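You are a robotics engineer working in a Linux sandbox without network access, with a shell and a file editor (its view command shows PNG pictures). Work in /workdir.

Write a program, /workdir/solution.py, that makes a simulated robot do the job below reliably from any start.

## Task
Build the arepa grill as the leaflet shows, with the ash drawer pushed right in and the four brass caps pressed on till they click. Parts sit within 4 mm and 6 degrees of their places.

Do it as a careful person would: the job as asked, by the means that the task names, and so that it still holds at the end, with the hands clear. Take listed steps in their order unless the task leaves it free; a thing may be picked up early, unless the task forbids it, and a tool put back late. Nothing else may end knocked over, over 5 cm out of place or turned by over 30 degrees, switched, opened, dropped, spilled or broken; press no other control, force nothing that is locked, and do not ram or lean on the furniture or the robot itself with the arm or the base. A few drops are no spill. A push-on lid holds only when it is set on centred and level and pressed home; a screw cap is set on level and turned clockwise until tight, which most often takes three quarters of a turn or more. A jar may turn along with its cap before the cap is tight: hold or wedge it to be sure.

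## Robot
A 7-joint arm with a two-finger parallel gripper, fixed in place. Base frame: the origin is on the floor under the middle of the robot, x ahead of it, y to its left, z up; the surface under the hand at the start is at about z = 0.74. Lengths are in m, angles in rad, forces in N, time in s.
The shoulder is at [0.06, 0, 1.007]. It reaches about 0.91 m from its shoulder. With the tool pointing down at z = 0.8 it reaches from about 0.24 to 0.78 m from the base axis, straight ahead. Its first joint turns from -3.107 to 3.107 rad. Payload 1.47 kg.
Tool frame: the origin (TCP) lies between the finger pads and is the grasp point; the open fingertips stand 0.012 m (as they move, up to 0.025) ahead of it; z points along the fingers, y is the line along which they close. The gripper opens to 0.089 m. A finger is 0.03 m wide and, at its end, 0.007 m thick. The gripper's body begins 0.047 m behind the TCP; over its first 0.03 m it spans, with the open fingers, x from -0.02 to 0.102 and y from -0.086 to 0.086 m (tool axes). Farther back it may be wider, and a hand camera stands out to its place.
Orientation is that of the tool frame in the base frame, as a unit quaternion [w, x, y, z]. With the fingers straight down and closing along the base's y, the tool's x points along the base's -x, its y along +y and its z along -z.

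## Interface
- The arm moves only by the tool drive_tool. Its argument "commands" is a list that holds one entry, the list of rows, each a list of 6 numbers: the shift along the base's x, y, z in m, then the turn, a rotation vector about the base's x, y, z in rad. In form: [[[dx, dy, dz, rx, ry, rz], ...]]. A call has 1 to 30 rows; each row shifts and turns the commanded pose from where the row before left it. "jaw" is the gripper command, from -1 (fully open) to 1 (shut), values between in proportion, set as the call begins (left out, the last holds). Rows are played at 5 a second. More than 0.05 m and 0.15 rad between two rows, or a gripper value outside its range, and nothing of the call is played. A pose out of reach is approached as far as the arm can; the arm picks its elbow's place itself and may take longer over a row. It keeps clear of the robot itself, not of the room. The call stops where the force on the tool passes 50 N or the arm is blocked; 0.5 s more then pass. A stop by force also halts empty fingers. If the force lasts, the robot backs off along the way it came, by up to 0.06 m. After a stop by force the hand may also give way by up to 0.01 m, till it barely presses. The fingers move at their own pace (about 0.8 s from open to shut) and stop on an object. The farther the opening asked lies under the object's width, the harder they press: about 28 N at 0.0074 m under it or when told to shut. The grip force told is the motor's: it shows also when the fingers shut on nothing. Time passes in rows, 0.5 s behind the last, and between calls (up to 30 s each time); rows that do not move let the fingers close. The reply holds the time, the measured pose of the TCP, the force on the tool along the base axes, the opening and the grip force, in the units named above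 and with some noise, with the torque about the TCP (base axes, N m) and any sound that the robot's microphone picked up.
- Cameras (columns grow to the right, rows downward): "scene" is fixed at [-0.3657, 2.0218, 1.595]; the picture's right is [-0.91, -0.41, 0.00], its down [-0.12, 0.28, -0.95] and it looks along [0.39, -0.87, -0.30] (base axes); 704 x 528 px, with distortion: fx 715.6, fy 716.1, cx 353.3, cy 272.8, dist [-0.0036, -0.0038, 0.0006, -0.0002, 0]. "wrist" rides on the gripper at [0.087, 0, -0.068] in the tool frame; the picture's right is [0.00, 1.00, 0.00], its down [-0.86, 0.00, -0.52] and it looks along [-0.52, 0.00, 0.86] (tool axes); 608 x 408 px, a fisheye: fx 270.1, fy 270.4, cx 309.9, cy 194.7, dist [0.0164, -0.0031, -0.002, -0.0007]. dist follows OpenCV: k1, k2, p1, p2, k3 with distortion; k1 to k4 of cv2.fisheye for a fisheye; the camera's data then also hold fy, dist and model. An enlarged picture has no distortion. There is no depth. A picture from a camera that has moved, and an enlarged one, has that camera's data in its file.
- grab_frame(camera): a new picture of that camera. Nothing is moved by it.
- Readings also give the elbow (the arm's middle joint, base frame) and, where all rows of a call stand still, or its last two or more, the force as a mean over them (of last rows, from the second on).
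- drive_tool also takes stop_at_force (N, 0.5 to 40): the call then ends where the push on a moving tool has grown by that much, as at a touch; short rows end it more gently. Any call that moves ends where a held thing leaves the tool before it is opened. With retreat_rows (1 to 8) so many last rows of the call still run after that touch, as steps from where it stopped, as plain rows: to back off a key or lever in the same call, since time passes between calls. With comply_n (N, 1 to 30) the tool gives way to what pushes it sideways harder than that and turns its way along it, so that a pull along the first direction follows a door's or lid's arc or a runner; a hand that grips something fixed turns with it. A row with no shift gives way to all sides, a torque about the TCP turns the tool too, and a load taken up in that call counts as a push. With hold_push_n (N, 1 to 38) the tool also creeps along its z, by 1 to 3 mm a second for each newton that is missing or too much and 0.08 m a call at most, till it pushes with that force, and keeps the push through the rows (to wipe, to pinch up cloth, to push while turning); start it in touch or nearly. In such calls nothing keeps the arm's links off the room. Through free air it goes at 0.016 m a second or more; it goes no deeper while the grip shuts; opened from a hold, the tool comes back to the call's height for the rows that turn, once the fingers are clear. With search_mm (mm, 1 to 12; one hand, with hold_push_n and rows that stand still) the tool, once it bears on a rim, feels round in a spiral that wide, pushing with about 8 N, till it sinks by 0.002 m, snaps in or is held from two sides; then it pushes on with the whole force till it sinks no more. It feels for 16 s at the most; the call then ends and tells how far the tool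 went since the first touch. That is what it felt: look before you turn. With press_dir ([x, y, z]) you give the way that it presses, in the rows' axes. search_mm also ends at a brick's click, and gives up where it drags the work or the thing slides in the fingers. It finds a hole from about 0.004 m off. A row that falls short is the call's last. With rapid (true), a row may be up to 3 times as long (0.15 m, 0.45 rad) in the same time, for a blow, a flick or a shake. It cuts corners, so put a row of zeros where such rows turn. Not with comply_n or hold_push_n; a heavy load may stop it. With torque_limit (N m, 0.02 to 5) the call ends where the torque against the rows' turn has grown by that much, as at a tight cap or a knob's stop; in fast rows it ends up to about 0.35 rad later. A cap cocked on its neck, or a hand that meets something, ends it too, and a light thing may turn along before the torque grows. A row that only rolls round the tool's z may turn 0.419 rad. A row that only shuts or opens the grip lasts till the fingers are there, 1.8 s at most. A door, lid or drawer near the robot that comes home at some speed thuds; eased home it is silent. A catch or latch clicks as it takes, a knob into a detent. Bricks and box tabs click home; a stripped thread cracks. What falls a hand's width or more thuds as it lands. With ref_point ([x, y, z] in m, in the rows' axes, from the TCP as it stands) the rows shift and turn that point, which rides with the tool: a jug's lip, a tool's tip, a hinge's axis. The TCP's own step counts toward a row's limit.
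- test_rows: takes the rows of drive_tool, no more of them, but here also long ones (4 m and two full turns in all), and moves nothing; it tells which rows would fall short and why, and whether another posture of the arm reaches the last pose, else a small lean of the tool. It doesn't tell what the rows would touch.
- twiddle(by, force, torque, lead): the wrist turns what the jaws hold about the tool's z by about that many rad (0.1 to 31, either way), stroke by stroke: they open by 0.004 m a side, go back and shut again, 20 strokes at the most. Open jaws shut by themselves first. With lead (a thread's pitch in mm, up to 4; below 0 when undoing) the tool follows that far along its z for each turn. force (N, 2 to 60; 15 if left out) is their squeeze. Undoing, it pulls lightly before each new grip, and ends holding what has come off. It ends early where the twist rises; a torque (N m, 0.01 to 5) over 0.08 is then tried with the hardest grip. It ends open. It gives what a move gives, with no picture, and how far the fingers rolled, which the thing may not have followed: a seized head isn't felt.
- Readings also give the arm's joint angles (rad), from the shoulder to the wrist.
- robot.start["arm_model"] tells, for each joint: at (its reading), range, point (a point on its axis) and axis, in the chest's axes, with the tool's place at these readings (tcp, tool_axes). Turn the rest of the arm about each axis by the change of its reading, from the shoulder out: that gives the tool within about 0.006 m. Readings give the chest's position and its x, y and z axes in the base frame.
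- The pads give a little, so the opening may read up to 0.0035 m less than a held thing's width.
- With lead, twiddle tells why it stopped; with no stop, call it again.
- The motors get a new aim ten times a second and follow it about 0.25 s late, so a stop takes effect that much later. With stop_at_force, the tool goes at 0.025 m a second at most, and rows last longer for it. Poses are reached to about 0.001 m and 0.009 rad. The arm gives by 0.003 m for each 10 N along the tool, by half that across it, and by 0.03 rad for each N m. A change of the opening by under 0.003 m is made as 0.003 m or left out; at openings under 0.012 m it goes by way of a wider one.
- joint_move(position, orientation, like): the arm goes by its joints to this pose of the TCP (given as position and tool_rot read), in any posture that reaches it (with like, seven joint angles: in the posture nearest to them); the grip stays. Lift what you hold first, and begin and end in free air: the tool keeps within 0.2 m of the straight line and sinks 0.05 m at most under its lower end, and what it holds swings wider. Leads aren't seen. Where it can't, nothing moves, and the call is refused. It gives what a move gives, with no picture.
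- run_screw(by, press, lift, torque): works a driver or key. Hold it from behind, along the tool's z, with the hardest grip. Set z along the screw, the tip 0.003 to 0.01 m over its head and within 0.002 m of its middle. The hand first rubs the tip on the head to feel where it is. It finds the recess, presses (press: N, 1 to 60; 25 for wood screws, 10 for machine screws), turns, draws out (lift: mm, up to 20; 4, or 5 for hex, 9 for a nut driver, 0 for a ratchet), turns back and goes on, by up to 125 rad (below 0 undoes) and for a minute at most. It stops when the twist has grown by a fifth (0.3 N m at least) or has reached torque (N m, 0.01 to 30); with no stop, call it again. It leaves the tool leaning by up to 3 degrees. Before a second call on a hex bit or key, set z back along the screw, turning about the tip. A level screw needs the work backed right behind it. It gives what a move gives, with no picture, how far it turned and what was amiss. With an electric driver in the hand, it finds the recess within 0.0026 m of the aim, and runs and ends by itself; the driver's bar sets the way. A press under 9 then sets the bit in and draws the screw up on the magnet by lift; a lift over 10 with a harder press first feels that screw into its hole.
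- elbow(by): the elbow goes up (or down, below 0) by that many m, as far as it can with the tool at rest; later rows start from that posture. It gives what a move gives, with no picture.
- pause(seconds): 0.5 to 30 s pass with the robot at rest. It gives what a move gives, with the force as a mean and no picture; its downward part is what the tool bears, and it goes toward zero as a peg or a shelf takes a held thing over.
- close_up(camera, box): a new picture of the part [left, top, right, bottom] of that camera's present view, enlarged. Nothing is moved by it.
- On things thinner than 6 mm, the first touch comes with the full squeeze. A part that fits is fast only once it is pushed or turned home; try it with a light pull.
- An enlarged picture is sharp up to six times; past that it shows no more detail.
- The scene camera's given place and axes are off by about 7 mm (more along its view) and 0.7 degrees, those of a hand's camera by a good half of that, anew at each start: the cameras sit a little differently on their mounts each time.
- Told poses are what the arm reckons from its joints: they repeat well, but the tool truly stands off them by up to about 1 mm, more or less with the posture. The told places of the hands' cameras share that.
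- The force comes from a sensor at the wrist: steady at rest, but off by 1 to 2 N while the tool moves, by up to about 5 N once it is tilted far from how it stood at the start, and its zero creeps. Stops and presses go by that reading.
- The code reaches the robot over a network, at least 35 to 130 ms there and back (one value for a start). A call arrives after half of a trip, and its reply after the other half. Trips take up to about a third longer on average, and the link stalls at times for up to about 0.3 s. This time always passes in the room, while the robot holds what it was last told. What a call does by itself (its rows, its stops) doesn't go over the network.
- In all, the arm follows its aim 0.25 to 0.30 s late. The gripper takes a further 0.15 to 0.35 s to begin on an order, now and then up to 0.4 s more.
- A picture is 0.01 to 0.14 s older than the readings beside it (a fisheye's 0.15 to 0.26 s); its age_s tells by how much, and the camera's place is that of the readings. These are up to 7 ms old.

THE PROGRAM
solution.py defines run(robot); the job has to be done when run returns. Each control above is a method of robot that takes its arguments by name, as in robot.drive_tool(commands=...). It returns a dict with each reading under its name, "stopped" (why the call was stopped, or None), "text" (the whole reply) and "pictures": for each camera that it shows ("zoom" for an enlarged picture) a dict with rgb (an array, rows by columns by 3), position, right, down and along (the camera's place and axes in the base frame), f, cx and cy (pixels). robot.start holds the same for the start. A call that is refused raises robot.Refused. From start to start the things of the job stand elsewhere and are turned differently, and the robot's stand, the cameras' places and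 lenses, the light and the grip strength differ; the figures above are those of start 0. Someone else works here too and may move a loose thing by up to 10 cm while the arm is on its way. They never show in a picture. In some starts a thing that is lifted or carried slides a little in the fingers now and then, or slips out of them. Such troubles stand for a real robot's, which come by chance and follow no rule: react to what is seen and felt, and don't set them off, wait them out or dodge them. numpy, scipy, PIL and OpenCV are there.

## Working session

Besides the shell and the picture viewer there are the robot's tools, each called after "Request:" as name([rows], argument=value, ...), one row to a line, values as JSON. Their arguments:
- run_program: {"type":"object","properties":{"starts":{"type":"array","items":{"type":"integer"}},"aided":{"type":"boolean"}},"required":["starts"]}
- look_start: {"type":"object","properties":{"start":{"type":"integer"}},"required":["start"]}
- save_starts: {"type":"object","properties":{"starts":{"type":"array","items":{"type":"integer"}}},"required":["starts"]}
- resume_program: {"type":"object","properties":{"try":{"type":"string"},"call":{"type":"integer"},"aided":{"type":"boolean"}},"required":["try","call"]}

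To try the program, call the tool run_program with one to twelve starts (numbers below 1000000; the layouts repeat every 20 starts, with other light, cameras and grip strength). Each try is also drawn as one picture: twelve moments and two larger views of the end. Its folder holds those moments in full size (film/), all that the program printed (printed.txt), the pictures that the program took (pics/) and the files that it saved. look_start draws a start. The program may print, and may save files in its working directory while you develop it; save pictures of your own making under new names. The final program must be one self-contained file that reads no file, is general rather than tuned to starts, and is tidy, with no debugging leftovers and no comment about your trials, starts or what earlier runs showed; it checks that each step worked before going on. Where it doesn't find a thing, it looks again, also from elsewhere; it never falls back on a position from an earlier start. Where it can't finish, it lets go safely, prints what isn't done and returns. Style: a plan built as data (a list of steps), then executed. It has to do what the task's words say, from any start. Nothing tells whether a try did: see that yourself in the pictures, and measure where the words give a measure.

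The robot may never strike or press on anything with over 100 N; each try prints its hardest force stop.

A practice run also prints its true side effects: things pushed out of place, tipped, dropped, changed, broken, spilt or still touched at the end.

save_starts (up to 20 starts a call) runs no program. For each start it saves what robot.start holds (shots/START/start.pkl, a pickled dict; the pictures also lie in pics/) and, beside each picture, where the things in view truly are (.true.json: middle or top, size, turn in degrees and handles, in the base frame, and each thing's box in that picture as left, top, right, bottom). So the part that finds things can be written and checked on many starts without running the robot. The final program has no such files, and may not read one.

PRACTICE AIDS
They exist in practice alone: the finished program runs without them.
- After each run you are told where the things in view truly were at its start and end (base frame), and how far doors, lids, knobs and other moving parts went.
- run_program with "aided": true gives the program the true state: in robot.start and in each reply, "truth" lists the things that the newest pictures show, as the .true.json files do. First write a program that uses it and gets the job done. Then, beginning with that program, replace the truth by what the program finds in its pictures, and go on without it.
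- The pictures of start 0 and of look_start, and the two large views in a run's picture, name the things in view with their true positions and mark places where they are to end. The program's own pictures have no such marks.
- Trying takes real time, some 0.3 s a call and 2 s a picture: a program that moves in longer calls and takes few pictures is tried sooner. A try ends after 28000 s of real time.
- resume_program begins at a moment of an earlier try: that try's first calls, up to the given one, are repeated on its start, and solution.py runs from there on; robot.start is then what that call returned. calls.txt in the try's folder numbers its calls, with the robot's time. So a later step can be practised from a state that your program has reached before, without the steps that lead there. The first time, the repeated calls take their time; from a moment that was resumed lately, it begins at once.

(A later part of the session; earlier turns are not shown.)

```bash
cd /workdir && sed -n 261,500p src/50_job.py; cat dev/spy.py
```

```text
                self.take(part, choice[0])
                self.put_down(spot)
                self.locate(part)
                return
        raise Trouble(f"there is no place for the {part.name}")

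    # ----------------------------------------------------------------------------------- the base

    def clear_way(self, route):
        """Moves loose parts out of the way of the base, of the drawer, and of the hand."""
        swept, beside = working_area(route)
        for part in self.scene.named("grate", "cap"):
            if part.carrier is None and (self.scene.cover([part]) & (swept | beside if part.name == "cap" else swept)).any():
                self.set_aside(part, swept | beside)

    def drag(self, sense, leg):
        """Draws the base along a leg of its route, as far as one grip allows."""
        arm, base, scene = self.arm, self.base, self.scene
        others, way = scene.solids(without=scene.group(base)), unit(leg[-1][:3, 3] - leg[0][:3, 3])

        def merit(grip):
            tools = [pose @ grip.pose for pose in leg]
            free = list(itertools.takewhile(lambda tool: usable(scene, grip, tool, others, 0), tools))
            lever = 0 if sense else np.cross(way, tools[0][:3, 3] - leg[0][:3, 3])[2]
            return len(free) - 20 * abs(lever) - 0.1 * max(abs(wrist_roll(tool)) for tool in tools), grip, free

        options = [merit(grip) for grip in rib_grips(sense) if usable(scene, grip, base.pose @ grip.entry, scene.solids(), 0)]
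        _, grip, tools = max(options, key=lambda option: option[0], default=(0, None, []))
        if len(tools) < 3:
            raise Trouble("the base cannot be gripped")
        self.travel(base.pose @ grip.entry @ BACK_OFF, grip.opening)
        if not self.sight(base, self.close_up(base), UNDERFOOT):
            return
        self.reach_in(base.pose @ grip.entry)
        if not sense:
            self.pinch(grip)
            tools.append(shift(*3 * MM * unit(tools[-1][:3, 3] - tools[-3][:3, 3])) @ tools[-1])
        try:
            pressed = [shift(z=-2 * MM * abs(sense)) @ tool for tool in tools]
            arm.feel(pressed[0], 35)
            for first in range(1, len(pressed), 5):
                some = pressed[first:first + 5]
                rows = [step_between(*pair) / 2 for pair in zip([arm.aim, *some], some) for _ in range(2)]
                if not arm.drive(rows, stop_at_force=35) or sense and abs(arm.torque[2]) < 0.15:
                    break
            else:
                arm.drive([STILL] * 3)
        finally:
            moved = arm.pose @ inv(grip.pose)
            base.pose = flat(*moved[:2, 3], scene.height, yaw_of(moved))
            if sense:
                arm.feel(arm.aim @ inv(grip.pose) @ grip.entry, 15)
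            self.open_and_leave(grip)

    def place_base(self):
        """Brings the base to where the arm can work all round it, and clears the drawer's lane."""
        for _ in range(8):
            self.look_round_base()
            legs = base_route(self.scene)
            self.clear_way([self.base.pose, *(pose for _, leg in legs for pose in leg)])
            if not legs:
                return
            self.drag(*legs[0])
        raise Trouble("the base could not be brought into place")

    def clear_lane(self):
        self.look_round_base()
        self.clear_way([self.base.pose])

    # ---------------------------------------------------------------------------- fitting a part

    def at(self, seat, out=0.0, height=0.0):
        """The tool's pose that holds the part so far out of, and above, its seat."""
        return self.holding(self.base.pose @ shift(y=-out, z=height) @ seat)

    def short_of(self, seat):
        """How far the held part still is from its seat, along the base's axes."""
        return (inv(self.base.pose) @ self.held.pose)[:3, 3] - seat[:3, 3]

    def line_up(self, seat, out, height):
        """Carries the held part to a pose off its seat, and sights it and the grill there."""
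        part, base = self.held, self.base
        self.travel(self.at(seat, out, height))
        around = np.vstack([apply(base.pose @ seat, part.shape.corners), part.corners()])
        view = self.arm.look_at(np.vstack([around + side for side in box(25, 25, 0) * MM]))
        self.check_hold(view)
        if not self.sight(base, view, UNDERFOOT, pivot=shift(*seat[:3, 3])):
            self.locate(base)
            raise Trouble("the base is not where it was")

    def lower_in(self, seat):
        """Lowers the held part into its seat, and lets go once it is felt to be there."""
        arm, mouth = self.arm, KINDS[self.held.name].mouth
        self.line_up(seat, 0, mouth + 20 * MM)
        arm.settle(self.at(seat, height=mouth + 10 * MM))
        arm.feel(self.at(seat, height=-6 * MM), 10, stride=4 * MM)
        short = self.short_of(seat)[2]
        if short > KINDS[self.held.name].play:
            arm.feel(shift(z=mouth + 20 * MM - short) @ arm.aim, 30)
            raise Trouble(f"the {self.held.name} did not go down")
        self.let_go(self.base)

    def slide_in(self, seat):
        """Sets the drawer down before the grill, and runs it in between the rails."""
        arm = self.arm
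        self.line_up(seat, 60 * MM, CRUISE)
        arm.move(self.at(seat, DRAWER_RUN + 20 * MM, CRUISE), self.at(seat, DRAWER_RUN + 20 * MM, 30 * MM), pace=0.7)
        arm.settle(self.at(seat, DRAWER_RUN, 15 * MM))
        arm.feel(self.at(seat, DRAWER_RUN, 1 * MM), 4)
        arm.feel(self.at(seat, 6 * MM, 1 * MM), 10)
        if -self.short_of(seat)[1] > KINDS["drawer"].play:
            arm.feel(self.at(seat, DRAWER_RUN + 20 * MM, 2 * MM), 30)
            raise Trouble("the drawer did not go in")
        self.let_go(self.base)

    def push(self, contact, way, run, force, done):
        """Pushes with shut fingers, from so far before the pose where they should meet resistance, deeper and
        deeper till done holds for how far before it they are; tells whether it came to that."""
        arm, start = self.arm, shift(*-run * way) @ contact
        arm.move(start @ BACK_OFF, opening=0.0, pace=0.5)
        arm.move(start, pace=0.4)
        for depth in 10 * MM, 20 * MM, 32 * MM:
            arm.feel(shift(*depth * way) @ contact, force, stride=2 * MM)
            home = done((contact[:3, 3] - arm.pose[:3, 3]) @ way)
            if home:
                break
        arm.move(start, start @ BACK_OFF, pace=0.4)
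        return home

    def push_drawer(self):
        drawer, way = self.fitted[-1], self.base.pose[:3, 1]
        if not self.push(self.base.pose @ self.seat @ DRAWER_PUSH, way, 30 * MM, 10, lambda short: short < 2 * MM):
            raise Trouble("the drawer did not go right in")
        drawer.local = self.seat
        self.check_place(drawer, 4 * MM)

    def press_cap(self):
        contact = hand(apply(self.base.pose @ self.seat, [0, 0, CAP_TOP * MM + fingertip(0)]), heading(self.arm.aim))
        if not self.push(contact, np.array([0, 0, -1.0]), 12 * MM, 40, lambda short: "snap" in self.arm.sounds):
            raise Trouble("the cap did not click")

    def fetch(self, name, seat):
        """Takes the nearest spare part of that name with a grip that also serves at its seat."""
        scene, kind = self.scene, KINDS[name]
        part = min((part for part in scene.named(name) if part not in self.fitted),
                   key=lambda part: (part.carrier is not self.base, np.linalg.norm(part.pose[:2, 3] - SHOULDER[:2])))
        goals = [self.base.pose @ seat @ turn(z=angle * DEG) for angle in kind.turns]
        if not choose_grip(scene, part, kind.grips, goals) and part.carrier is None:
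            self.set_aside(part, working_area([self.base.pose])[1],
                           lambda spot: choose_grip(scene, part, kind.grips, goals, spot))
        choice = choose_grip(scene, part, kind.grips, goals)
        if not choice:
            raise Trouble(f"there is no grip for the {name}")
        self.seat = inv(self.base.pose) @ choice[1]
        self.take(part, choice[0])

    def check_place(self, part, allowance):
        """Checks by sight that a part sits in its seat."""
        if self.arm.opening < self.held_by.width:
            self.arm.grip(self.held_by.opening)
        seen = self.sight(part, self.close_up(part), AT_REST[part.name])
        distance, angle = apart(part.local, self.seat)
        if not seen or distance > allowance or angle > 5 * DEG:
            raise Trouble(f"the {part.name} is not seen in its place")

    def mount(self, name, seat, way):
        """Fits a part in the given way."""
        if not self.held:
            self.fetch(name, seat)
        part = self.held
        way(self, self.seat)
        if name != "drawer":
            part.local = self.seat
            self.check_place(part, 4 * MM)
            part.local = self.seat
        self.fitted.append(part)

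    def withdraw(self):
        self.inspect(self.base)

    def attempt(self, step):
        """Carries out a step, and tries again after trouble; tells whether it was done."""
        for _ in range(4):
            try:
                if self.lost_hold:
                    self.find_fallen()
                    return False
                step.action(self, *step.arguments)
                return True
            except (Trouble, self.arm.robot.Refused) as trouble:
                print(f"{step.title}: {trouble}")
        return False


Step = namedtuple("Step", "title action arguments", defaults=[()])
POST_FOOT = SOCKET_TOP - TENON
CORNERS = [(x, y) for y in (SOCKET_Y, -SOCKET_Y) for x in (-SOCKET_X, SOCKET_X)]


def mounting(name, places, way, *finish):
    """The steps that fit a part in each of the places, and finish each with the (title, action) pairs."""
    return [step for number, place in enumerate(places, 1)
            for step in (Step(f"{name} {number} of {len(places)}", Builder.mount, (name, part_pose(*place), way)),
                         *(Step(f"{title} {name} {number}", action) for title, action in finish))]


PLAN = [
    Step("unfolding the arm", Builder.unfold),
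    Step("finding the parts", Builder.survey),
    Step("base", Builder.place_base),
    *mounting("post", [(x, y, POST_FOOT) for x, y in CORNERS], Builder.lower_in),
    *mounting("side panel", [(0, y, SOCKET_TOP) for y in (SOCKET_Y, -SOCKET_Y)], Builder.lower_in),
    *mounting("end panel", [(x, 0, SOCKET_TOP, 90) for x in (-SOCKET_X, SOCKET_X)], Builder.lower_in),
    Step("clearing the drawer's lane", Builder.clear_lane),
    *mounting("drawer", [(0, STOP_Y - 2.5 - DRAWER_BACK, PLATE_TOP)], Builder.slide_in, ("pushing in", Builder.push_drawer)),
    *mounting("grate", [(0, 0, SOCKET_TOP + LEDGE_TOP)], Builder.lower_in),
    *mounting("bar", [(x, 0, SOCKET_TOP + NOTCH_FLOOR + 5) for x in NOTCHES], Builder.lower_in),
    *mounting("cap", [(x, y, POST_FOOT + POST_TOP) for x, y in CORNERS], Builder.lower_in, ("pressing on", Builder.press_cap)),
    Step("withdrawing", Builder.withdraw),
]


def run(robot):
    builder = Builder(robot)
    for number, step in enumerate(PLAN):
        if not builder.attempt(step):
            print("Not done:", ", ".join(step.title for step in PLAN[number:]))
            return

# ---- development only: logging
import pickle as _pk, time as _time
_T0=_time.time()
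_S={'n':0,'robot':None,'fits':[],'calls':0,'clock':0,'truth':None}
def _f(a,k=1000,d=1): return '['+' '.join(f'{x*k:.{d}f}' for x in a)+']'
_read0=Arm.read
def _read(self,reply):
    _read0(self,reply); _S['clock']=reply.get('clock',0)
    extra={k:v for k,v in reply.items() if 'sound' in k or 'heard' in k}
    if reply.get('stopped') or extra or 'out of reach' in reply['text']:
        print(f"    c{_S['calls']} t{_S['clock']:.0f} at {_f(reply['position'])} F{_f(self.force,1)} w{self.opening*1000:.1f} {'touch' if 'as much as was asked' in (reply.get('stopped') or '') else reply.get('stopped')} {extra or ''}",'OUT OF REACH' if 'out of reach' in reply['text'] else '')
    new={k for k in set(reply)-_S.setdefault('keys',set(reply)) if not k.startswith(('stopped in','mean','joints all'))}
    if new: print('    new keys',{k:reply[k] for k in new if k!='pictures'}); _S['keys']|=new
Arm.read=_read
class _Robot:
    def __init__(s,r): s._r=r; s.start=r.start; s.Refused=r.Refused
    def __getattr__(s,n):
        f=getattr(s._r,n)
        def g(**k):
            _S['calls']+=1; r=f(**k)
            if 'truth' in r: _S['truth']=r['truth']
            for w in ('click','thud','crack','heard','sound'):
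                if w in r['text'].lower(): print(f"    c{_S['calls']} SOUND",[l for l in r['text'].splitlines() if w in l.lower()]); break
            open('texts.txt','a').write(f"--{_S['calls']} {n} { {a:b for a,b in k.items() if a!='commands'} }\n{r['text']}\n")
            return r
        return g
_sight0=Builder.sight
def _sight(self,thing,view,spread,pivot=None,**k):
    before=thing.pose; rs=[]
    global fit
    f0=fit
    def f1(*a,**kk):
        r=f0(*a,**kk); rs.append(r); return r
    fit=f1
    try: ok=_sight0(self,thing,view,spread,pivot,**k)
    finally: fit=f0
    r=min(rs,key=lambda r:np.abs(r.pose-thing.pose).sum()) if ok else max(rs,key=lambda r:r.support)
    P=np.eye(4) if pivot is None else pivot
    d=step_between(np.eye(4),inv(before@P)@r.pose@P); _S['n']+=1
    tr=''
    if _S['truth']:
        c=apply(r.pose,thing.shape.middle); key={'side panel':'notched','end panel':'ledged'}.get(thing.name,thing.name)
        ts=[t for t in _S['truth'] if key in t['name']]
        if ts:
            t=min(ts,key=lambda t:np.linalg.norm(c-t['centre'])); tr=f" vs truth {_f(c-t['centre'])} yaw {wrap(yaw_of(r.pose)/DEG-t['yaw'],90):.1f} tilt {t['tilt']}"
            if thing is self.held: tr+=f" slid {_f(self.arm.pose[:3,:3].T@(t['centre']-apply(self.arm.pose@inv(self.held_by.pose),thing.shape.middle)))}"
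    print(f"  s{_S['n']} c{_S['calls']} {thing.name}{' (held)' if thing is self.held else ''} sup {'>'.join('%.2f'%x.support for x in rs)}/{r.samples}{'' if ok else ' UNSEEN'} d{_f(d[:3])}{_f(d[3:],1/DEG)}{tr}")
    _pk.dump(dict(name=thing.name,rgb=cv2.imencode('.jpg',view.rgb,[1,97])[1],focal=view.focal,centre=view.centre,fisheye=view.fisheye,pose=view.pose,told=view.told,tool=self.arm.pose,opening=self.arm.opening,
        before=before,after=r.pose,spread=spread,pivot=pivot,group=[(t.name,inv(thing.pose)@t.pose) for t in self.scene.group(thing)],
        others=[(t.name,t.pose) for t in self.scene.things if t not in self.scene.group(thing)]),open(f"s{_S['n']:03d}.pkl",'wb'))
    return ok
Builder.sight=_sight
def _wrap(cls,name,show):
    f=getattr(cls,name)
    def g(self,*a,**k):
        show(self,*a); return f(self,*a,**k)
    setattr(cls,name,g)
_wrap(Builder,'take',lambda s,p,g:print(f"  take {p.name} {_f(p.pose[:3,3])} cost {g.cost:.1f} lean {tilt_of(g.pose@turn(x=np.pi))/DEG:.0f} w {g.width*1e3:.0f} stretch {stretch(p.pose@g.pose):.3f} roll {wrist_roll(p.pose@g.pose)/DEG:.0f}"))
_wrap(Builder,'drag',lambda s,k,r:print(f"  drag {k} {len(r)} from {_f(r[0][:2,3])} {yaw_of(r[0])/DEG:.0f} to {_f(r[-1][:2,3])} {yaw_of(r[-1])/DEG:.0f}"))
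_wrap(Builder,'let_go',lambda s,*a:print(f"  let go at {_f((inv(s.base.pose)@s.held.pose)[:3,3])} F{_f(s.arm.force,1)} w{s.arm.opening*1000:.1f}"))
_push0=Builder.push
def _push(self,c,w,r,f,done):
    def d(s): print(f"  push short {s*1000:.1f} F{_f(self.arm.force,1)} {self.arm.sounds}"); return done(s)
    return _push0(self,c,w,r,f,d)
Builder.push=_push
_wrap(Builder,'place_base',lambda s:print(f"  height {s.scene.height:.4f} mount {_f(s.arm.mount_error[:3,3])}"))
def _dump(b,**more):
    T=b.scene.things
    _pk.dump(dict(height=b.scene.height,err=b.arm.mount_error,things=[(t.name,t.pose,None if t.carrier is None else 'arm' if t.carrier is b.arm else T.index(t.carrier)) for t in T],
        fitted=[T.index(t) for t in b.fitted],step=_S['step'],edge=b.scene.to_edge.astype(np.float16),clutter=b.scene.to_clutter.astype(np.float16),
        held=b.held and (T.index(b.held),tuple(b.held_by),b.taken_from,b.seat),**more),open(f"state_{_S['calls']:04d}.pkl",'wb'))
def _keep(b,v):
    return dict(rgb=cv2.imencode('.jpg',v.rgb,[1,97])[1],focal=v.focal,centre=v.centre,fisheye=v.fisheye,pose=v.pose,told=v.told,tool=b.arm.pose,opening=b.arm.opening,truth=_S['truth'])
def _fallen(b):
    _dump(b); part=b.held; P=part.pose; call=_S['calls']; print(f"  DROPPED {part.name} c{call} from {_f(P[:3,3])}")
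    part.hand_over(None); b.held=None; vs=[]; b.arm.robot.grab_frame(camera='scene')
    for yaw,lean in ((0,None),(70,0),(-70,0)):
        t=b.vantage(part,.26) if lean is None else pulled_in(hand(apply(flat(*P[:2,3],b.scene.height,bearing(P)+yaw*DEG),[-.02,0,.28]),bearing(P)+yaw*DEG))
        b.travel(t,FULL_OPENING); vs.append(_keep(b,b.arm.look())); vs.append(_keep(b,b.arm.look_at(box(120,120,0)*MM+[*P[:2,3],b.scene.height])))
    for y in np.linspace(.44,-.44,5):
        b.travel(hand((.52,y,b.scene.height+.37),0,CAMERA_SLANT),FULL_OPENING); vs.append(_keep(b,b.arm.look()))
    _pk.dump(dict(views=vs,call=call,name=part.name,pose=P),open('drop.pkl','wb'))
if not hasattr(Builder,'find_fallen'): Builder.find_fallen=_fallen
def _titled(step):
    def g(b,*a):
        print(f"== {step.title} c{_S['calls']} t{_S['clock']:.0f} cpu{_time.process_time():.0f} real{_time.time()-_T0:.0f} rss{__import__('resource').getrusage(0).ru_maxrss>>10}")
        _S['step']=_TITLES.index(step.title); _dump(b)
        return getattr(b,step.action.__name__)(*a)
    return step._replace(action=g)
_TITLES=[s.title for s in PLAN]
_wrap(Builder,'unfold',lambda s:print(f"  unfold c{_S['calls']}"))
PLAN=[_titled(s) for s in PLAN]
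_run0=run
def run(robot):
    _run0(_Robot(robot)); print(" "*2600+f"END c{_S['calls']} t{_S['clock']:.0f} cpu{_time.process_time():.0f} real{_time.time()-_T0:.0f} rss{__import__('resource').getrusage(0).ru_maxrss>>10}")
```

```bash
cd /workdir && for s in 25 34; do echo "#### $s"; grep -v "^ *$" runs/015_start$s/printed.txt | cut -c1-200 | tail -n +12 | head -40; done; echo; cat dev/tx.py dev/v.py; ls runs/015_start25 runs/015_start25/film
```

```text
#### 25
  s7 c37 base sup 0.76/837 d[0.1 -0.0 0.0][0.0 0.0 -0.0] vs truth [-0.5 0.4 3.8] yaw -0.4 tilt 0
  s8 c37 base sup 0.66>0.66/837 d[-0.1 0.0 0.0][0.0 0.0 -0.0] vs truth [-0.5 0.4 3.8] yaw -0.4 tilt 0
== base c37 t87 cpu15 real166 rss256
  height 0.7398 mount [-0.2 -2.1 11.7]
  s9 c39 base sup 0.72/845 d[0.2 0.2 0.0][0.0 0.0 0.0] vs truth [-0.7 0.1 3.8] yaw -0.4 tilt 0
  s10 c40 grate sup 0.81/418 d[-0.5 0.9 0.0][0.0 0.0 0.0] vs truth [-0.5 -1.1 -0.7] yaw -0.1 tilt 0
  s11 c41 cap sup 0.95/62 d[-3.0 -3.4 0.0][0.0 0.0 -0.1]
  s12 c42 cap sup 0.74/14 d[-3.6 -0.6 0.0][0.0 0.0 3.3]
  s13 c43 cap sup 0.94/64 d[-2.0 -2.3 0.0][0.0 0.0 -3.0]
  s14 c44 cap sup 0.97/36 d[-6.5 -1.5 0.0][0.0 0.0 -0.1]
  take grate [589.5 -278.1 739.8] cost 0.0 lean 0 w 11 stretch 0.523 roll 80
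  s15 c47 grate sup 0.88/491 d[0.6 -0.9 0.8][0.0 0.0 -0.0] vs truth [-0.8 -0.1 0.1] yaw -0.2 tilt 0
    c53 t112 at [610.3 -309.9 788.2] F[-0.5 0.1 -2.3] w11.6 touch  
  let go at [-99.6 233.7 1.4] F[-0.5 0.1 -2.3] w11.6
  s16 c58 grate sup 0.87/490 d[0.2 0.2 0.0][0.0 0.0 0.2] vs truth [-0.2 -0.2 -0.7] yaw 0.0 tilt 0
  take cap [356.4 -223.1 739.8] cost 0.0 lean 0 w 28 stretch 0.295 roll -10
  s17 c61 cap sup 0.89/206 d[0.5 0.1 0.7][0.0 0.0 0.0]
    c67 t137 at [353.5 -226.1 787.8] F[-0.1 0.2 0.2] w0.0 stopped in row 2: the held thing left the tool; the commanded pose is now the measured one  
base: the arm was stopped on its way
  DROPPED cap c67 from [353.5 -226.1 759.8]
  unfold c80
Not done: base, post 1 of 4, post 2 of 4, post 3 of 4, post 4 of 4, side panel 1 of 2, side panel 2 of 2, end panel 1 of 2, end panel 2 of 2, clearing the drawer's lane, drawer 1 of 1, pushing in draw
                                                                                                                                                                                                        
#### 34
  s7 c37 base sup 0.79/845 d[-0.1 -0.3 0.0][0.0 0.0 0.0] vs truth [0.2 0.6 3.9] yaw 0.1 tilt 0
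  s8 c37 base sup 0.70>0.70/843 d[0.1 0.3 0.0][0.0 0.0 0.0] vs truth [0.2 0.6 3.9] yaw 0.1 tilt 0
== base c37 t88 cpu14 real170 rss255
  height 0.7399 mount [-2.5 -1.7 -3.4]
  s9 c39 base sup 0.79/849 d[0.2 0.2 0.0][0.0 0.0 -0.0] vs truth [0.4 0.4 3.9] yaw 0.1 tilt 0
  s10 c40 grate sup 0.89/380 d[-0.2 -1.0 0.0][0.0 0.0 -0.0] vs truth [0.4 -0.3 -0.6] yaw 0.3 tilt 0
  s11 c41 cap sup 0.91/46 d[-3.3 -0.7 0.0][0.0 0.0 -4.2]
  s12 c42 cap sup 0.93/68 d[-2.3 -1.0 0.0][0.0 0.0 -1.8]
  s13 c43 cap sup 0.94/35 d[-4.9 -2.0 0.0][0.0 0.0 0.0]
  s14 c44 cap sup 1.00/15 d[-6.3 -1.8 0.0][0.0 0.0 -0.7]
  take cap [394.2 -173.2 739.9] cost 0.0 lean 0 w 28 stretch 0.300 roll -23
  s15 c47 cap sup 0.94/154 d[0.7 -0.1 1.0][0.0 0.0 0.0]
    c54 t112 at [350.5 9.8 797.8] F[0.0 0.3 -0.3] w0.0 stopped in row 12: the held thing left the tool; the commanded pose is now the measured one  
base: the arm was stopped on its way
  DROPPED cap c54 from [350.5 10.0 769.8]
Not done: base, post 1 of 4, post 2 of 4, post 3 of 4, post 4 of 4, side panel 1 of 2, side panel 2 of 2, end panel 1 of 2, end panel 2 of 2, clearing the drawer's lane, drawer 1 of 1, pushing in draw
                                                                                                                                                                                                        

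# python dev/tx.py RUN from to -> compact call texts
import sys,re,numpy as np
from scipy.spatial.transform import Rotation as R
T=open(f'/workdir/runs/{sys.argv[1]}/texts.txt').read().split('\n--')
for b in T:
    L=b.lstrip('-').splitlines(); n=int(L[0].split()[0])
    if int(sys.argv[2])<=n<=int(sys.argv[3]):
        d=dict(l.split(': ',1) for l in L[1:] if ': ' in l)
        if 'drive' not in L[0]: print(L[0][:60]); continue
        q=eval(d['tool_rot']); M=R.from_quat(q[1:]+q[:1]).as_matrix()
        print(L[0].replace('drive_tool ',''),'t',d['clock'],(np.array(eval(d['position']))*1000).round(1),'yaw %.1f z'%np.degrees(np.arctan2(M[0,1],-M[1,1])),M[:,2].round(3),'F',d['wrist_force'],'T',d['wrist_torque'],'w',d['grip_width'],d['finger_force'],*[k+' '+v[:50] for k,v in d.items() if k.startswith(('stopped','heard','out of'))], 'J '+d['joint angles'] if len(sys.argv)>4 else '')
# python dev/v.py RUNDIR n n n -> overlays of recorded fits
exec(open('/workdir/dev/tools.py').read())
def rec(run,n):
    d=pickle.load(open(f'/workdir/runs/{run}/s{int(n):03d}.pkl','rb'))
    if d['rgb'].ndim<3: d['rgb']=cv2.imdecode(d['rgb'],1)
    v=View(dict(rgb=d['rgb'],f=d['focal'][0],fy=d['focal'][1],cx=d['centre'][0],cy=d['centre'][1],position=d['told'][:3,3],right=d['told'][:3,0],down=d['told'][:3,1],along=d['told'][:3,2]),[(finger_shape(round(d['opening'],3)),d['tool'])],np.eye(4))
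    v.fisheye=d['fisheye']; v.pose=d['pose']; d['view']=v
    d['shape']=loaded_shape(d['name'],[(n,p) for n,p in d['group'] if n!=d['name']]); d['solids']=[(SHAPES[n],p) for n,p in d['others']]
    return d
if __name__=='__main__':
    ims=[]; run=None
    for a in sys.argv[1:]:
        if '_' in a: run=a; continue
        d=rec(run,a); im=draw(d['view'],[(d['shape'],d['after'])],d['solids'],k=1.0 if len(sys.argv)>5 else 1.3)
        cv2.putText(im,f"{run} {a} {d['name']}",(5,15),0,.5,(255,255,0),1); ims.append(im)
    sheet(ims,min(3,len(ims)))
runs/015_start25:
calls.txt
drop.pkl
film
film.png
pics
printed.txt
s001.pkl
s002.pkl
s003.pkl
s004.pkl
s005.pkl
s006.pkl
s007.pkl
s008.pkl
s009.pkl
s010.pkl
s011.pkl
s012.pkl
s013.pkl
s014.pkl
s015.pkl
s016.pkl
s017.pkl
solution.py
state_0000.pkl
state_0002.pkl
state_0037.pkl
state_0067.pkl
texts.txt

runs/015_start25/film:
00_0s.png
01_12s.png
02_23s.png
03_46s.png
04_66s.png
05_82s.png
06_100s.png
07_112s.png
08_129s.png
09_146s.png
10_166s.png
11_175s.png
```

```bash
cd /workdir && for s in 21 35; do echo "#### $s"; grep -v "^ *$" runs/015_start$s/printed.txt | cut -c1-200 | tail -n 32; done; echo "### 38";  grep -v "^ *$" runs/015_start38/printed.txt | cut -c1-200 | tail -n 25; echo "### 29";  grep -v "^ *$" runs/015_start29/printed.txt | cut -c1-200 | tail -n 14
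```

```text
#### 21
  s135 c461 bar sup 0.77/178 d[-0.7 -0.7 0.2][0.0 0.0 0.0] vs truth [-0.2 0.0 -0.5] yaw 0.0 tilt 11
== bar 6 of 6 c461 t896 cpu84 real1835 rss358
  take bar [586.8 -467.9 764.3] cost 0.0 lean 0 w 10 stretch 0.629 roll 48
  s136 c463 bar sup 0.81/187 d[0.1 0.2 0.0][0.0 0.0 0.1] vs truth [-16.1 -349.7 -98.7] yaw -14.0 tilt 11
  s137 c468 bar (held) sup 0.66>0.63>0.68/92 d[0.9 -0.1 0.6][0.0 -0.4 0.0] vs truth [7.1 -28.3 29.8] yaw -0.0 tilt 11 slid [0.9 -29.3 30.4]
  s138 c468 base sup 0.55>0.55/710 d[0.3 0.1 0.0][0.0 0.0 -0.0] vs truth [-0.8 -0.1 3.3] yaw -0.0 tilt 0
  let go at [75.2 1.0 122.7] F[-1.4 0.6 8.5] w9.6
  s139 c473 bar sup 0.76/184 d[0.2 -0.1 0.4][0.0 0.0 -0.4] vs truth [6.4 -28.7 -0.3] yaw -0.4 tilt 11
== cap 1 of 4 c473 t922 cpu87 real1893 rss358
  take cap [455.3 -273.3 739.3] cost 0.0 lean 0 w 28 stretch 0.405 roll -2
  s140 c476 cap sup 0.94/184 d[0.8 0.3 1.2][0.0 0.0 0.0]
  s141 c484 cap (held) sup 0.79>0.79>0.79/79 d[0.4 -0.5 0.6][-0.6 0.1 0.0]
  s142 c484 base sup 0.57>0.57/741 d[0.2 0.0 0.0][0.0 0.0 0.1] vs truth [-0.5 -0.3 3.3] yaw 0.1 tilt 0
    c488 t951 at [634.8 44.0 899.1] F[-0.6 -0.1 0.7] w27.6 touch  
  let go at [-104.8 71.4 131.2] F[-0.6 -0.1 0.7] w27.6
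  s143 c491 cap sup 0.92/184 d[0.2 -0.1 2.5][0.0 0.0 0.0]
== pressing on cap 1 c491 t954 cpu91 real1965 rss358
  push short -0.1 F[-2.2 -0.1 13.8] 
  push short -0.1 F[-5.2 -0.1 27.8] 
    c496 SOUND ['heard: snap']
    c496 t964 at [640.1 45.6 909.9] F[-9.8 -0.2 42.7] w0.0 None {'heard': 'snap'} 
    new keys {'heard': 'snap'}
  push short -0.9 F[-9.8 -0.2 42.7] snap
== cap 2 of 4 c497 t967 cpu91 real2018 rss358
  take cap [446.5 -342.5 739.3] cost 0.0 lean 0 w 28 stretch 0.440 roll -12
  s144 c500 cap sup 0.92/184 d[0.9 -0.0 1.1][0.0 0.0 0.0]
    c507 SOUND ['heard: thud']
    c507 t986 at [608.1 -218.3 916.5] F[-0.3 -0.3 0.3] w0.0 stopped in row 10: the held thing left the tool; the commanded pose is now the measured one {'heard': 'thud'} 
cap 2 of 4: the arm was stopped on its way
  DROPPED cap c507 from [608.3 -218.3 888.5]
Not done: cap 2 of 4, pressing on cap 2, cap 3 of 4, pressing on cap 3, cap 4 of 4, pressing on cap 4, withdrawing
                                                                                                                                                                                                        
#### 35
    c442 t847 at [695.9 144.0 901.2] F[-0.9 -1.1 0.0] w27.6 touch  
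  let go at [-105.1 70.1 130.6] F[-0.9 -1.1 0.0] w27.6
  s121 c445 cap sup 0.91/168 d[0.6 0.3 2.4][0.0 0.0 -0.0]
== pressing on cap 1 c445 t851 cpu67 real1846 rss449
  push short -0.3 F[-3.6 -1.7 12.3] 
  push short -0.2 F[-5.3 -2.7 23.9] 
    c450 SOUND ['heard: snap']
    c450 t861 at [702.0 145.5 910.8] F[-8.1 -3.2 37.2] w0.0 None {'heard': 'snap'} 
    new keys {'heard': 'snap'}
  push short -1.0 F[-8.1 -3.2 37.2] snap
== cap 2 of 4 c451 t864 cpu67 real1896 rss449
  take cap [483.4 -181.0 740.3] cost 0.0 lean 0 w 28 stretch 0.385 roll 7
  s122 c454 cap sup 0.90/155 d[0.3 -0.3 1.2][0.0 0.0 0.0]
  s123 c460 cap (held) sup 0.86>0.87>0.87/84 d[-0.4 0.1 1.0][0.3 0.3 0.0]
  s124 c460 base sup 0.68>0.68/555 d[-0.2 0.4 0.0][0.0 0.0 -0.1] vs truth [0.7 0.7 4.3] yaw 0.5 tilt 0
    c462 t886 at [622.0 -51.4 900.6] F[-1.3 -1.3 0.3] w28.1 touch  
  let go at [104.3 71.1 131.3] F[-1.3 -1.3 0.3] w28.1
  s125 c465 cap sup 0.93/168 d[0.3 -0.3 2.2][0.0 0.0 -0.0]
== pressing on cap 2 c465 t890 cpu70 real1951 rss449
  push short -0.1 F[-3.3 -1.0 13.1] 
    c469 SOUND ['heard: snap']
    c469 t898 at [624.7 -52.4 910.8] F[-6.6 -1.5 27.7] w0.0 None {'heard': 'snap'} 
  push short -1.0 F[-6.6 -1.5 27.7] snap
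== cap 3 of 4 c470 t901 cpu70 real1990 rss449
  take cap [509.3 -130.2 740.3] cost 0.0 lean 0 w 28 stretch 0.392 roll 15
  s126 c473 cap sup 0.91/173 d[-0.1 -0.1 0.9][0.0 0.0 -0.0]
    c477 t914 at [509.6 -130.5 781.2] F[-1.1 -0.9 1.8] w0.0 stopped in row 3: the held thing left the tool; the commanded pose is now the measured one  
  s127 c479 cap (held) sup 0.18>0.18>0.00/41 UNSEEN d[-0.1 0.1 -0.1][0.1 0.8 -0.1]
cap 3 of 4: the cap is not seen in the fingers
  DROPPED cap c479 from [567.0 194.4 897.1]
Not done: cap 3 of 4, pressing on cap 3, cap 4 of 4, pressing on cap 4, withdrawing
                                                                                                                                                                                                        
### 38
  s138 c489 bar sup 0.71>0.71/187 d[0.2 0.5 -0.2][0.0 0.0 -0.0] vs truth [0.9 0.0 1.3] yaw 0.6 tilt 11
== bar 4 of 6 c489 t901 cpu75 real1868 rss323
  take bar [581.6 -416.9 766.5] cost 0.0 lean 0 w 10 stretch 0.592 roll 51
  s139 c491 bar sup 0.82/198 d[0.2 0.9 0.1][0.0 0.0 0.0] vs truth [0.4 0.2 1.6] yaw 0.7 tilt 11
  s140 c499 bar (held) sup 0.69>0.69>0.68/121 d[1.0 -0.1 -0.2][0.0 0.2 -0.6] vs truth [0.7 1.2 1.3] yaw 1.1 tilt 12 slid [0.0 0.8 1.1]
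  s141 c499 base sup 0.47>0.47/1285 d[-0.5 -0.2 0.0][0.0 0.0 0.1] vs truth [0.4 0.5 5.5] yaw 0.7 tilt 0
  let go at [15.5 1.3 122.7] F[-2.0 0.5 8.2] w9.6
  s142 c504 bar sup 0.74/178 d[0.6 1.2 -0.3][0.0 0.0 -0.1] vs truth [1.4 0.4 1.2] yaw 0.6 tilt 11
== bar 5 of 6 c504 t933 cpu78 real1933 rss348
  take bar [609.6 -416.6 766.5] cost 0.0 lean 0 w 10 stretch 0.614 roll 52
  s143 c506 bar sup 0.81/199 d[-0.0 1.2 0.0][0.0 0.0 0.0] vs truth [0.6 0.2 1.5] yaw 0.7 tilt 11
  s144 c512 bar (held) sup 0.77>0.76>0.69/122 d[1.2 -0.2 1.3][0.1 0.5 -0.6] vs truth [0.6 0.5 0.8] yaw 0.4 tilt 13 slid [0.7 0.0 2.1]
  s145 c512 base sup 0.50>0.50/1001 d[0.2 -0.3 0.0][0.0 0.0 0.0] vs truth [0.3 0.2 5.5] yaw 0.7 tilt 0
  let go at [45.5 1.3 122.4] F[-1.1 0.7 7.3] w9.6
  s146 c517 bar sup 0.81/188 d[0.4 0.7 -0.1][0.0 0.0 -0.3] vs truth [0.7 0.3 1.4] yaw 0.4 tilt 11
== bar 6 of 6 c517 t961 cpu82 real1993 rss350
bar 6 of 6: there is no grip for the bar
== bar 6 of 6 c517 t961 cpu82 real1993 rss350
bar 6 of 6: there is no grip for the bar
== bar 6 of 6 c517 t961 cpu82 real1993 rss350
bar 6 of 6: there is no grip for the bar
== bar 6 of 6 c517 t961 cpu82 real1993 rss350
bar 6 of 6: there is no grip for the bar
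Not done: bar 6 of 6, cap 1 of 4, pressing on cap 1, cap 2 of 4, pressing on cap 2, cap 3 of 4, pressing on cap 3, cap 4 of 4, pressing on cap 4, withdrawing
                                                                                                                                                                                                        
### 29
== clearing the drawer's lane c213 t405 cpu29 real891 rss280
  s56 c216 base sup 0.71>0.71/1080 d[0.2 -0.7 0.0][0.0 0.0 -0.0] vs truth [-1.2 1.1 3.8] yaw -0.3 tilt 0
  s57 c217 grate sup 0.80/365 d[-0.4 0.1 0.0][0.0 0.0 -0.0] vs truth [-1.6 -0.1 -0.7] yaw -0.3 tilt 0
  s58 c218 cap sup 0.93/34 d[-0.4 0.1 0.0][0.0 0.0 0.4]
  s59 c219 cap sup 0.00>0.00/0 UNSEEN d[0.0 0.0 0.0][0.0 0.0 0.0]
  s60 c221 cap sup 1.00/60 d[-0.1 -0.0 0.0][0.0 0.0 -0.1]
== drawer 1 of 1 c221 t415 cpu30 real910 rss280
  take drawer [802.6 -427.9 739.8] cost 2.1 lean 48 w 3 stretch 0.606 roll 32
  s61 c224 drawer sup 0.82/499 d[-0.6 0.0 0.5][0.0 0.0 -0.0] vs truth [-0.1 0.6 0.8] yaw 0.1 tilt 0
    c229 t431 at [625.7 -547.4 824.2] F[-0.8 0.0 -0.4] w0.0 stopped in row 8: the held thing left the tool; the commanded pose is now the measured one  
drawer 1 of 1: the arm was stopped on its way
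  DROPPED drawer c229 from [673.1 -485.5 792.2]
Not done: drawer 1 of 1, pushing in drawer 1, grate 1 of 1, bar 1 of 6, bar 2 of 6, bar 3 of 6, bar 4 of 6, bar 5 of 6, bar 6 of 6, cap 1 of 4, pressing on cap 1, cap 2 of 4, pressing on cap 2, cap 3 
                                                                                                                                                                                                        
```

```bash
cd /workdir && python dev/tx.py 015_start25 60 68; echo; python dev/tx.py 015_start34 46 55; echo; python dev/tx.py 015_start21 499 508; echo; python dev/tx.py 015_start35 472 478; echo; python dev/tx.py 015_start29 223 230; ls runs/*/drop.pkl; cat dev/tools.py | head -60
```

```text
60 {'jaw': -0.08108108108108114} t 128.0 [ 356.  -222.9  825.6] yaw -26.6 z [-0.001  0.002 -1.   ] F [-0.2, 0.1, 0.0] T [-0.02, -0.03, 0.0] w 0.0483 0.1 
61 close_up {'camera': 'wrist', 'box': [265, 148, 355, 238]}
62 {} t 129.5 [ 357.5 -223.5  826.8] yaw -27.0 z [ 0.002 -0.    -1.   ] F [-0.2, 0.1, 0.2] T [0.0, -0.03, 0.0] w 0.0483 0.1 
63 {} t 130.7 [ 357.2 -222.7  826.7] yaw -27.0 z [ 0.002 -0.    -1.   ] F [-0.2, 0.1, 0.1] T [0.0, -0.03, -0.01] w 0.0483 0.1 
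64 {'stop_at_force': 8} t 133.7 [ 356.7 -222.2  767.4] yaw -26.3 z [-0.002  0.    -1.   ] F [0.1, 0.3, 0.1] T [-0.05, 0.01, 0.0] w 0.0483 0.1 
65 {'jaw': 1.0} t 135.3 [ 356.6 -222.1  767.5] yaw -26.3 z [ 0. -0. -1.] F [-0.1, 0.3, 0.1] T [-0.02, -0.01, -0.01] w 0.0275 27.4 
66 {'stop_at_force': 30} t 136.5 [ 356.8 -222.9  778.2] yaw -26.3 z [ 0. -0. -1.] F [-0.1, 0.1, -0.1] T [-0.03, -0.01, 0.0] w 0.0273 0.1 
67 {} t 137.3 [ 353.5 -226.1  787.8] yaw -26.3 z [ 0. -0. -1.] F [-0.1, 0.2, 0.2] T [-0.04, 0.0, -0.01] w 0.0 22.4 stopped in row 2 the held thing left the tool; the commanded pose i 
68 grab_frame {'camera': 'scene'}

46 {'jaw': -0.08108108108108114} t 99.5 [ 393.4 -173.1  825.3] yaw -4.2 z [ 0.008  0.004 -1.   ] F [0.2, 0.2, -0.1] T [-0.03, 0.02, 0.0] w 0.0484 0.1 
47 close_up {'camera': 'wrist', 'box': [270, 148, 360, 238]}
48 {} t 101.0 [ 395.1 -173.8  826.6] yaw -4.4 z [-0.002  0.006 -1.   ] F [0.1, 0.1, -0.2] T [-0.02, 0.01, -0.01] w 0.0484 0.0 
49 {} t 102.2 [ 394.8 -172.4  827.4] yaw -4.4 z [-0.    -0.004 -1.   ] F [0.1, 0.1, -0.4] T [-0.01, 0.02, -0.01] w 0.0484 0.1 
50 {} t 103.5 [ 394.9 -173.2  826.2] yaw -4.4 z [-0.    -0.004 -1.   ] F [0.1, 0.0, -0.2] T [0.01, 0.03, -0.01] w 0.0484 0.1 
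51 {'stop_at_force': 8} t 106.6 [ 395.  -173.3  768.7] yaw -3.9 z [ 0. -0. -1.] F [-0.1, -0.1, -0.2] T [0.01, -0.02, -0.01] w 0.0484 0.1 
52 {'jaw': 1.0} t 108.0 [ 394.7 -173.7  768.5] yaw -4.0 z [-0.002  0.008 -1.   ] F [0.2, 0.1, -0.2] T [-0.02, 0.03, -0.01] w 0.0272 28.1 
53 {'stop_at_force': 30} t 109.3 [ 394.6 -173.8  778.5] yaw -3.9 z [-0.002  0.008 -1.   ] F [-0.1, 0.0, -0.7] T [-0.01, -0.02, -0.01] w 0.0272 27.9 
54 {} t 112.2 [350.5   9.8 797.8] yaw -3.9 z [-0.002  0.008 -1.   ] F [0.1, -0.1, -0.2] T [0.01, 0.01, -0.01] w 0.0 22.7 stopped in row 12 the held thing left the tool; the commanded pose i 
55 grab_frame {'camera': 'scene'}

499 {'jaw': -0.08108108108108114} t 973.4 [ 446.9 -342.7  825.2] yaw -29.2 z [-0.002  0.001 -1.   ] F [-0.2, -0.3, 0.2] T [0.05, -0.02, 0.01] w 0.048 0.0 
500 close_up {'camera': 'wrist', 'box': [259, 148, 349, 238]
501 {} t 974.8 [ 447.6 -342.   826.2] yaw -29.2 z [-0.002  0.001 -1.   ] F [-0.3, -0.3, 0.0] T [0.04, -0.05, 0.01] w 0.048 0.1 
502 {} t 976.0 [ 447.6 -342.   826.2] yaw -29.2 z [-0.002  0.001 -1.   ] F [-0.3, 0.0, 0.2] T [0.01, -0.03, 0.0] w 0.048 0.0 
503 {} t 977.2 [ 447.7 -343.6  826.2] yaw -29.2 z [-0.002  0.001 -1.   ] F [-0.4, -0.1, 0.3] T [0.02, -0.05, 0.01] w 0.048 0.0 
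504 {'stop_at_force': 8} t 980.2 [ 447.2 -342.5  769.1] yaw -28.8 z [ 0.007  0.004 -1.   ] F [-0.5, -0.3, 0.3] T [0.06, -0.05, 0.01] w 0.048 0.1 
505 {'jaw': 1.0} t 982.1 [ 447.2 -342.3  769.2] yaw -28.7 z [ 0.009  0.002 -1.   ] F [-0.1, 0.0, 0.4] T [0.03, -0.01, 0.01] w 0.0279 27.7 
506 {'stop_at_force': 30} t 983.3 [ 447.1 -342.2  779.2] yaw -28.7 z [ 0.009  0.002 -1.   ] F [-0.5, -0.3, -0.2] T [0.06, -0.07, 0.0] w 0.0279 27.6 
507 {} t 985.9 [ 608.1 -218.3  916.5] yaw -20.1 z [ 0.008  0.001 -1.   ] F [-0.3, -0.3, 0.3] T [0.04, -0.03, 0.0] w 0.0 18.9 heard thud stopped in row 10 the held thing left the tool; the commanded pose i 
508 grab_frame {'camera': 'scene'}

472 {'jaw': -0.08108108108108114} t 906.2 [ 509.9 -129.9  825.8] yaw -30.4 z [-0.004 -0.001 -1.   ] F [-1.5, -0.8, -0.4] T [0.13, -0.2, 0.01] w 0.0484 0.1 
473 close_up {'camera': 'wrist', 'box': [261, 139, 351, 229]
474 {} t 907.7 [ 508.7 -130.4  827.1] yaw -30.9 z [ 0.002  0.006 -1.   ] F [-1.7, -1.3, -0.4] T [0.19, -0.23, 0.01] w 0.0484 0.0 
475 {'stop_at_force': 8} t 910.7 [ 508.8 -130.9  769.3] yaw -31.0 z [ 0.001 -0.004 -1.   ] F [-1.1, -1.0, -1.0] T [0.15, -0.14, 0.01] w 0.0484 0.1 
476 {'jaw': 1.0} t 912.1 [ 509.  -130.9  769.6] yaw -31.0 z [ 0.003 -0.005 -1.   ] F [-1.2, -1.0, -1.0] T [0.16, -0.16, 0.0] w 0.0281 28.0 
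477 {'stop_at_force': 30} t 913.6 [ 509.6 -130.5  781.2] yaw -31.0 z [ 0.004 -0.007 -1.   ] F [-1.1, -0.9, 1.8] T [0.12, -0.21, -0.01] w 0.0 22.9 stopped in row 3 the held thing left the tool; the commanded pose i 
478 {} t 918.3 [567.1 194.5 925.1] yaw 8.3 z [-0.002 -0.002 -1.   ] F [-1.3, -1.2, -0.6] T [0.18, -0.17, 0.01] w 0.0 22.8 

223 {'jaw': 0.4144144144144144} t 421.5 [ 710.8 -422.4  810.6] yaw -61.0 z [ 0.364 -0.646 -0.671] F [-0.7, -0.4, -0.1] T [0.04, -0.1, 0.09] w 0.0255 0.0 
224 close_up {'camera': 'wrist', 'box': [111, 96, 325, 329]}
225 {} t 422.9 [ 710.8 -422.9  811. ] yaw -61.0 z [ 0.36  -0.651 -0.669] F [-0.7, -0.4, -0.5] T [-0.02, -0.11, 0.09] w 0.0255 0.1 
226 {'stop_at_force': 8} t 425.9 [ 732.5 -460.4  772.9] yaw -61.0 z [ 0.36  -0.651 -0.669] F [-0.8, -0.4, -0.3] T [0.01, -0.1, 0.11] w 0.0255 0.0 
227 {'jaw': 1.0} t 427.2 [ 732.5 -460.4  772.9] yaw -61.0 z [ 0.36  -0.651 -0.669] F [-0.9, -0.5, -0.3] T [-0.02, -0.11, 0.14] w 0.0029 25.3 
228 {'stop_at_force': 30} t 428.6 [ 732.4 -460.7  782.2] yaw -61.0 z [ 0.356 -0.65  -0.671] F [-0.6, -0.2, -2.6] T [-0.09, 0.06, 0.08] w 0.0031 24.7 
229 {} t 431.1 [ 625.7 -547.4  824.2] yaw -32.8 z [ 0.626 -0.402 -0.668] F [-0.8, 0.0, -0.4] T [-0.04, -0.12, 0.05] w 0.0 23.1 stopped in row 8 the held thing left the tool; the commanded pose i 
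230 grab_frame {'camera': 'scene'}
runs/014_start21/drop.pkl
runs/014_start25/drop.pkl
runs/014_start27/drop.pkl
runs/014_start33/drop.pkl
runs/014_start35/drop.pkl
runs/015_start21/drop.pkl
runs/015_start25/drop.pkl
runs/015_start29/drop.pkl
runs/015_start34/drop.pkl
runs/015_start35/drop.pkl
import glob,json,pickle,sys
from PIL import Image
for _f in sorted(glob.glob('/workdir/src/*.py')): exec(open(_f).read())
np.set_printoptions(precision=4,suppress=True,linewidth=160)
NOM=shift(0.0868,0,-0.0671); NOM[:3,:3]=np.array([[0,1,0],[-.8561,0,-.5169],[-.5169,0,.8561]]).T
def load(png,opening=0.0888,err=np.eye(4)):
    p=json.load(open(png[:-4]+'.json')); p['rgb']=np.array(Image.open(png).convert('RGB'))
    v=View(p,[],err); v.tool=v.told@inv(NOM); v.hand=[(finger_shape(round(opening,3)),v.tool)]; return v
def V(p,T,o,err=np.eye(4)):
    v=View(p,[(finger_shape(round(o,3)),T)],err); v.tool=T; return v
def draw(view,things,others=(),k=1.5,crop=None):
    im=(255*(view.rgb/255.)**0.7).astype(np.uint8); im=cv2.resize(im,None,fx=k,fy=k,interpolation=cv2.INTER_CUBIC)
    for i,(s,p) in enumerate(things):
        t=Trace(view,s,p,list(others)+[x for j,x in enumerate(things) if j!=i])
        if not len(t.local): continue
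        sure,place=t.scan(5); b=(sure*(np.abs(place)<1.5)).max(axis=1)
        for u,bb,tg in zip(t.pixels,b,t.tangent):
            a=((u+.5)*k-.5)
            cv2.line(im,tuple(np.rint((a-tg*1.5)*16).astype(int)),tuple(np.rint((a+tg*1.5)*16).astype(int)),(0,255,0) if bb>.25 else (255,0,0),1,cv2.LINE_AA,4)
    return im
def sheet(ims,cols,out='pics/m.png'):
    h=max(i.shape[0] for i in ims);w=max(i.shape[1] for i in ims)
    o=np.zeros((h*((len(ims)+cols-1)//cols),w*cols,3),np.uint8)
    for n,i in enumerate(ims): o[n//cols*h:n//cols*h+i.shape[0],n%cols*w:n%cols*w+i.shape[1]]=i
    Image.fromarray(o).save(out)
def pfit(build,dims,free,poses,views,pspread,err=np.eye(4),espread=np.zeros(6),perview=np.zeros(6),blurs=(4,4,3,3,2,2,1.5,1,1,.8),others=(),which=None):
    """parametric fit. poses: list of object poses; which: list of (view idx,pose idx)"""
    dims=dict(dims); poses=[p.copy() for p in poses]; pv=np.zeros((len(views),6))
    which=which or [(i,j) for i in range(len(views)) for j in range(len(poses))]
    for blur in blurs:
        sh=Shape(build(**dims))
        for v,d in zip(views,pv): v.pose=v.told@err@twist(d)
        tr=[(i,j,Trace(views[i],sh,poses[j],list(others)+[(sh,p) for jj,p in enumerate(poses) if jj!=j and (i,jj) in which])) for i,j in which]
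        tr=[x for x in tr if len(x[2].local)]
        sp=np.r_[np.ones(len(free))*2,np.tile(pspread,len(poses)),espread,np.tile(perview,len(views))]
        a=len(free);b=a+6*len(poses)
        def off(x):
            d=dict(dims)
            for n,v in zip(free,x): d[n]+=v
            C=np.vstack(build(**d))*MM; o=[]
            for i,j,t in tr:
                e=C[sh.edges[t.edge]]; t.local=e[:,0]+(e[:,1]-e[:,0])*t.fraction[:,None]
                o.append(t.offsets(inv(views[i].told@err@twist(x[b:b+6])@twist(pv[i]+x[b+6+6*i:b+12+6*i]))@poses[j]@twist(x[a+6*j:a+6*j+6])))
            return np.concatenate(o)
        fr=np.flatnonzero(sp); J=np.column_stack([off(np.eye(len(sp))[i]*sp[i]*.01)/.01 for i in fr])
        sure,place=(np.vstack(p) for p in zip(*(t.scan(int(3*blur)+2) for _,_,t in tr)))
        pull=sure*np.exp(-place**2/2/blur**2); n=pull.argmax(1); r=np.arange(len(n)); w=pull[r,n]; m=place[r,n]
        cur=np.r_[np.zeros(b+6),pv.ravel()][fr]/sp[fr]
        H=(J.T*w)@J+np.eye(len(fr)); x=np.zeros(len(sp)); x[fr]=np.linalg.solve(H,J.T@(w*m)-cur)*sp[fr]
        for nn,v in zip(free,x): dims[nn]+=v
        poses=[p@twist(x[a+6*j:a+6*j+6]) for j,p in enumerate(poses)]; err=err@twist(x[b:b+6]); pv+=x[b+6:].reshape(-1,6)
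    for v,d in zip(views,pv): v.pose=v.told@err@twist(d)
    sd=np.sqrt(np.diag(np.linalg.inv(H)))[:a]*2*.5
    print(' '.join(f'{k}={dims[k]:.2f}({s:.2f})' for k,s in zip(free,sd)),'| rms %.2f w %.2f n %d'%(np.sqrt((w*m*m).sum()/w.sum()),w.mean(),len(w)))
    for p in poses: print('  pose',p[:3,3],Rotation.from_matrix(p[:3,:3]).as_euler('xyz',degrees=True).round(2))
    return dims,poses,err
def m6(n,err=None):
    global _m6
    if '_m6' not in globals(): _m6=pickle.load(open('/workdir/data/m6.pkl','rb'))
    p,s=_m6[n]; q=s['tool_rot']; T=shift(*s['position']); T[:3,:3]=Rotation.from_quat(q[1:]+q[:1]).as_matrix()
```

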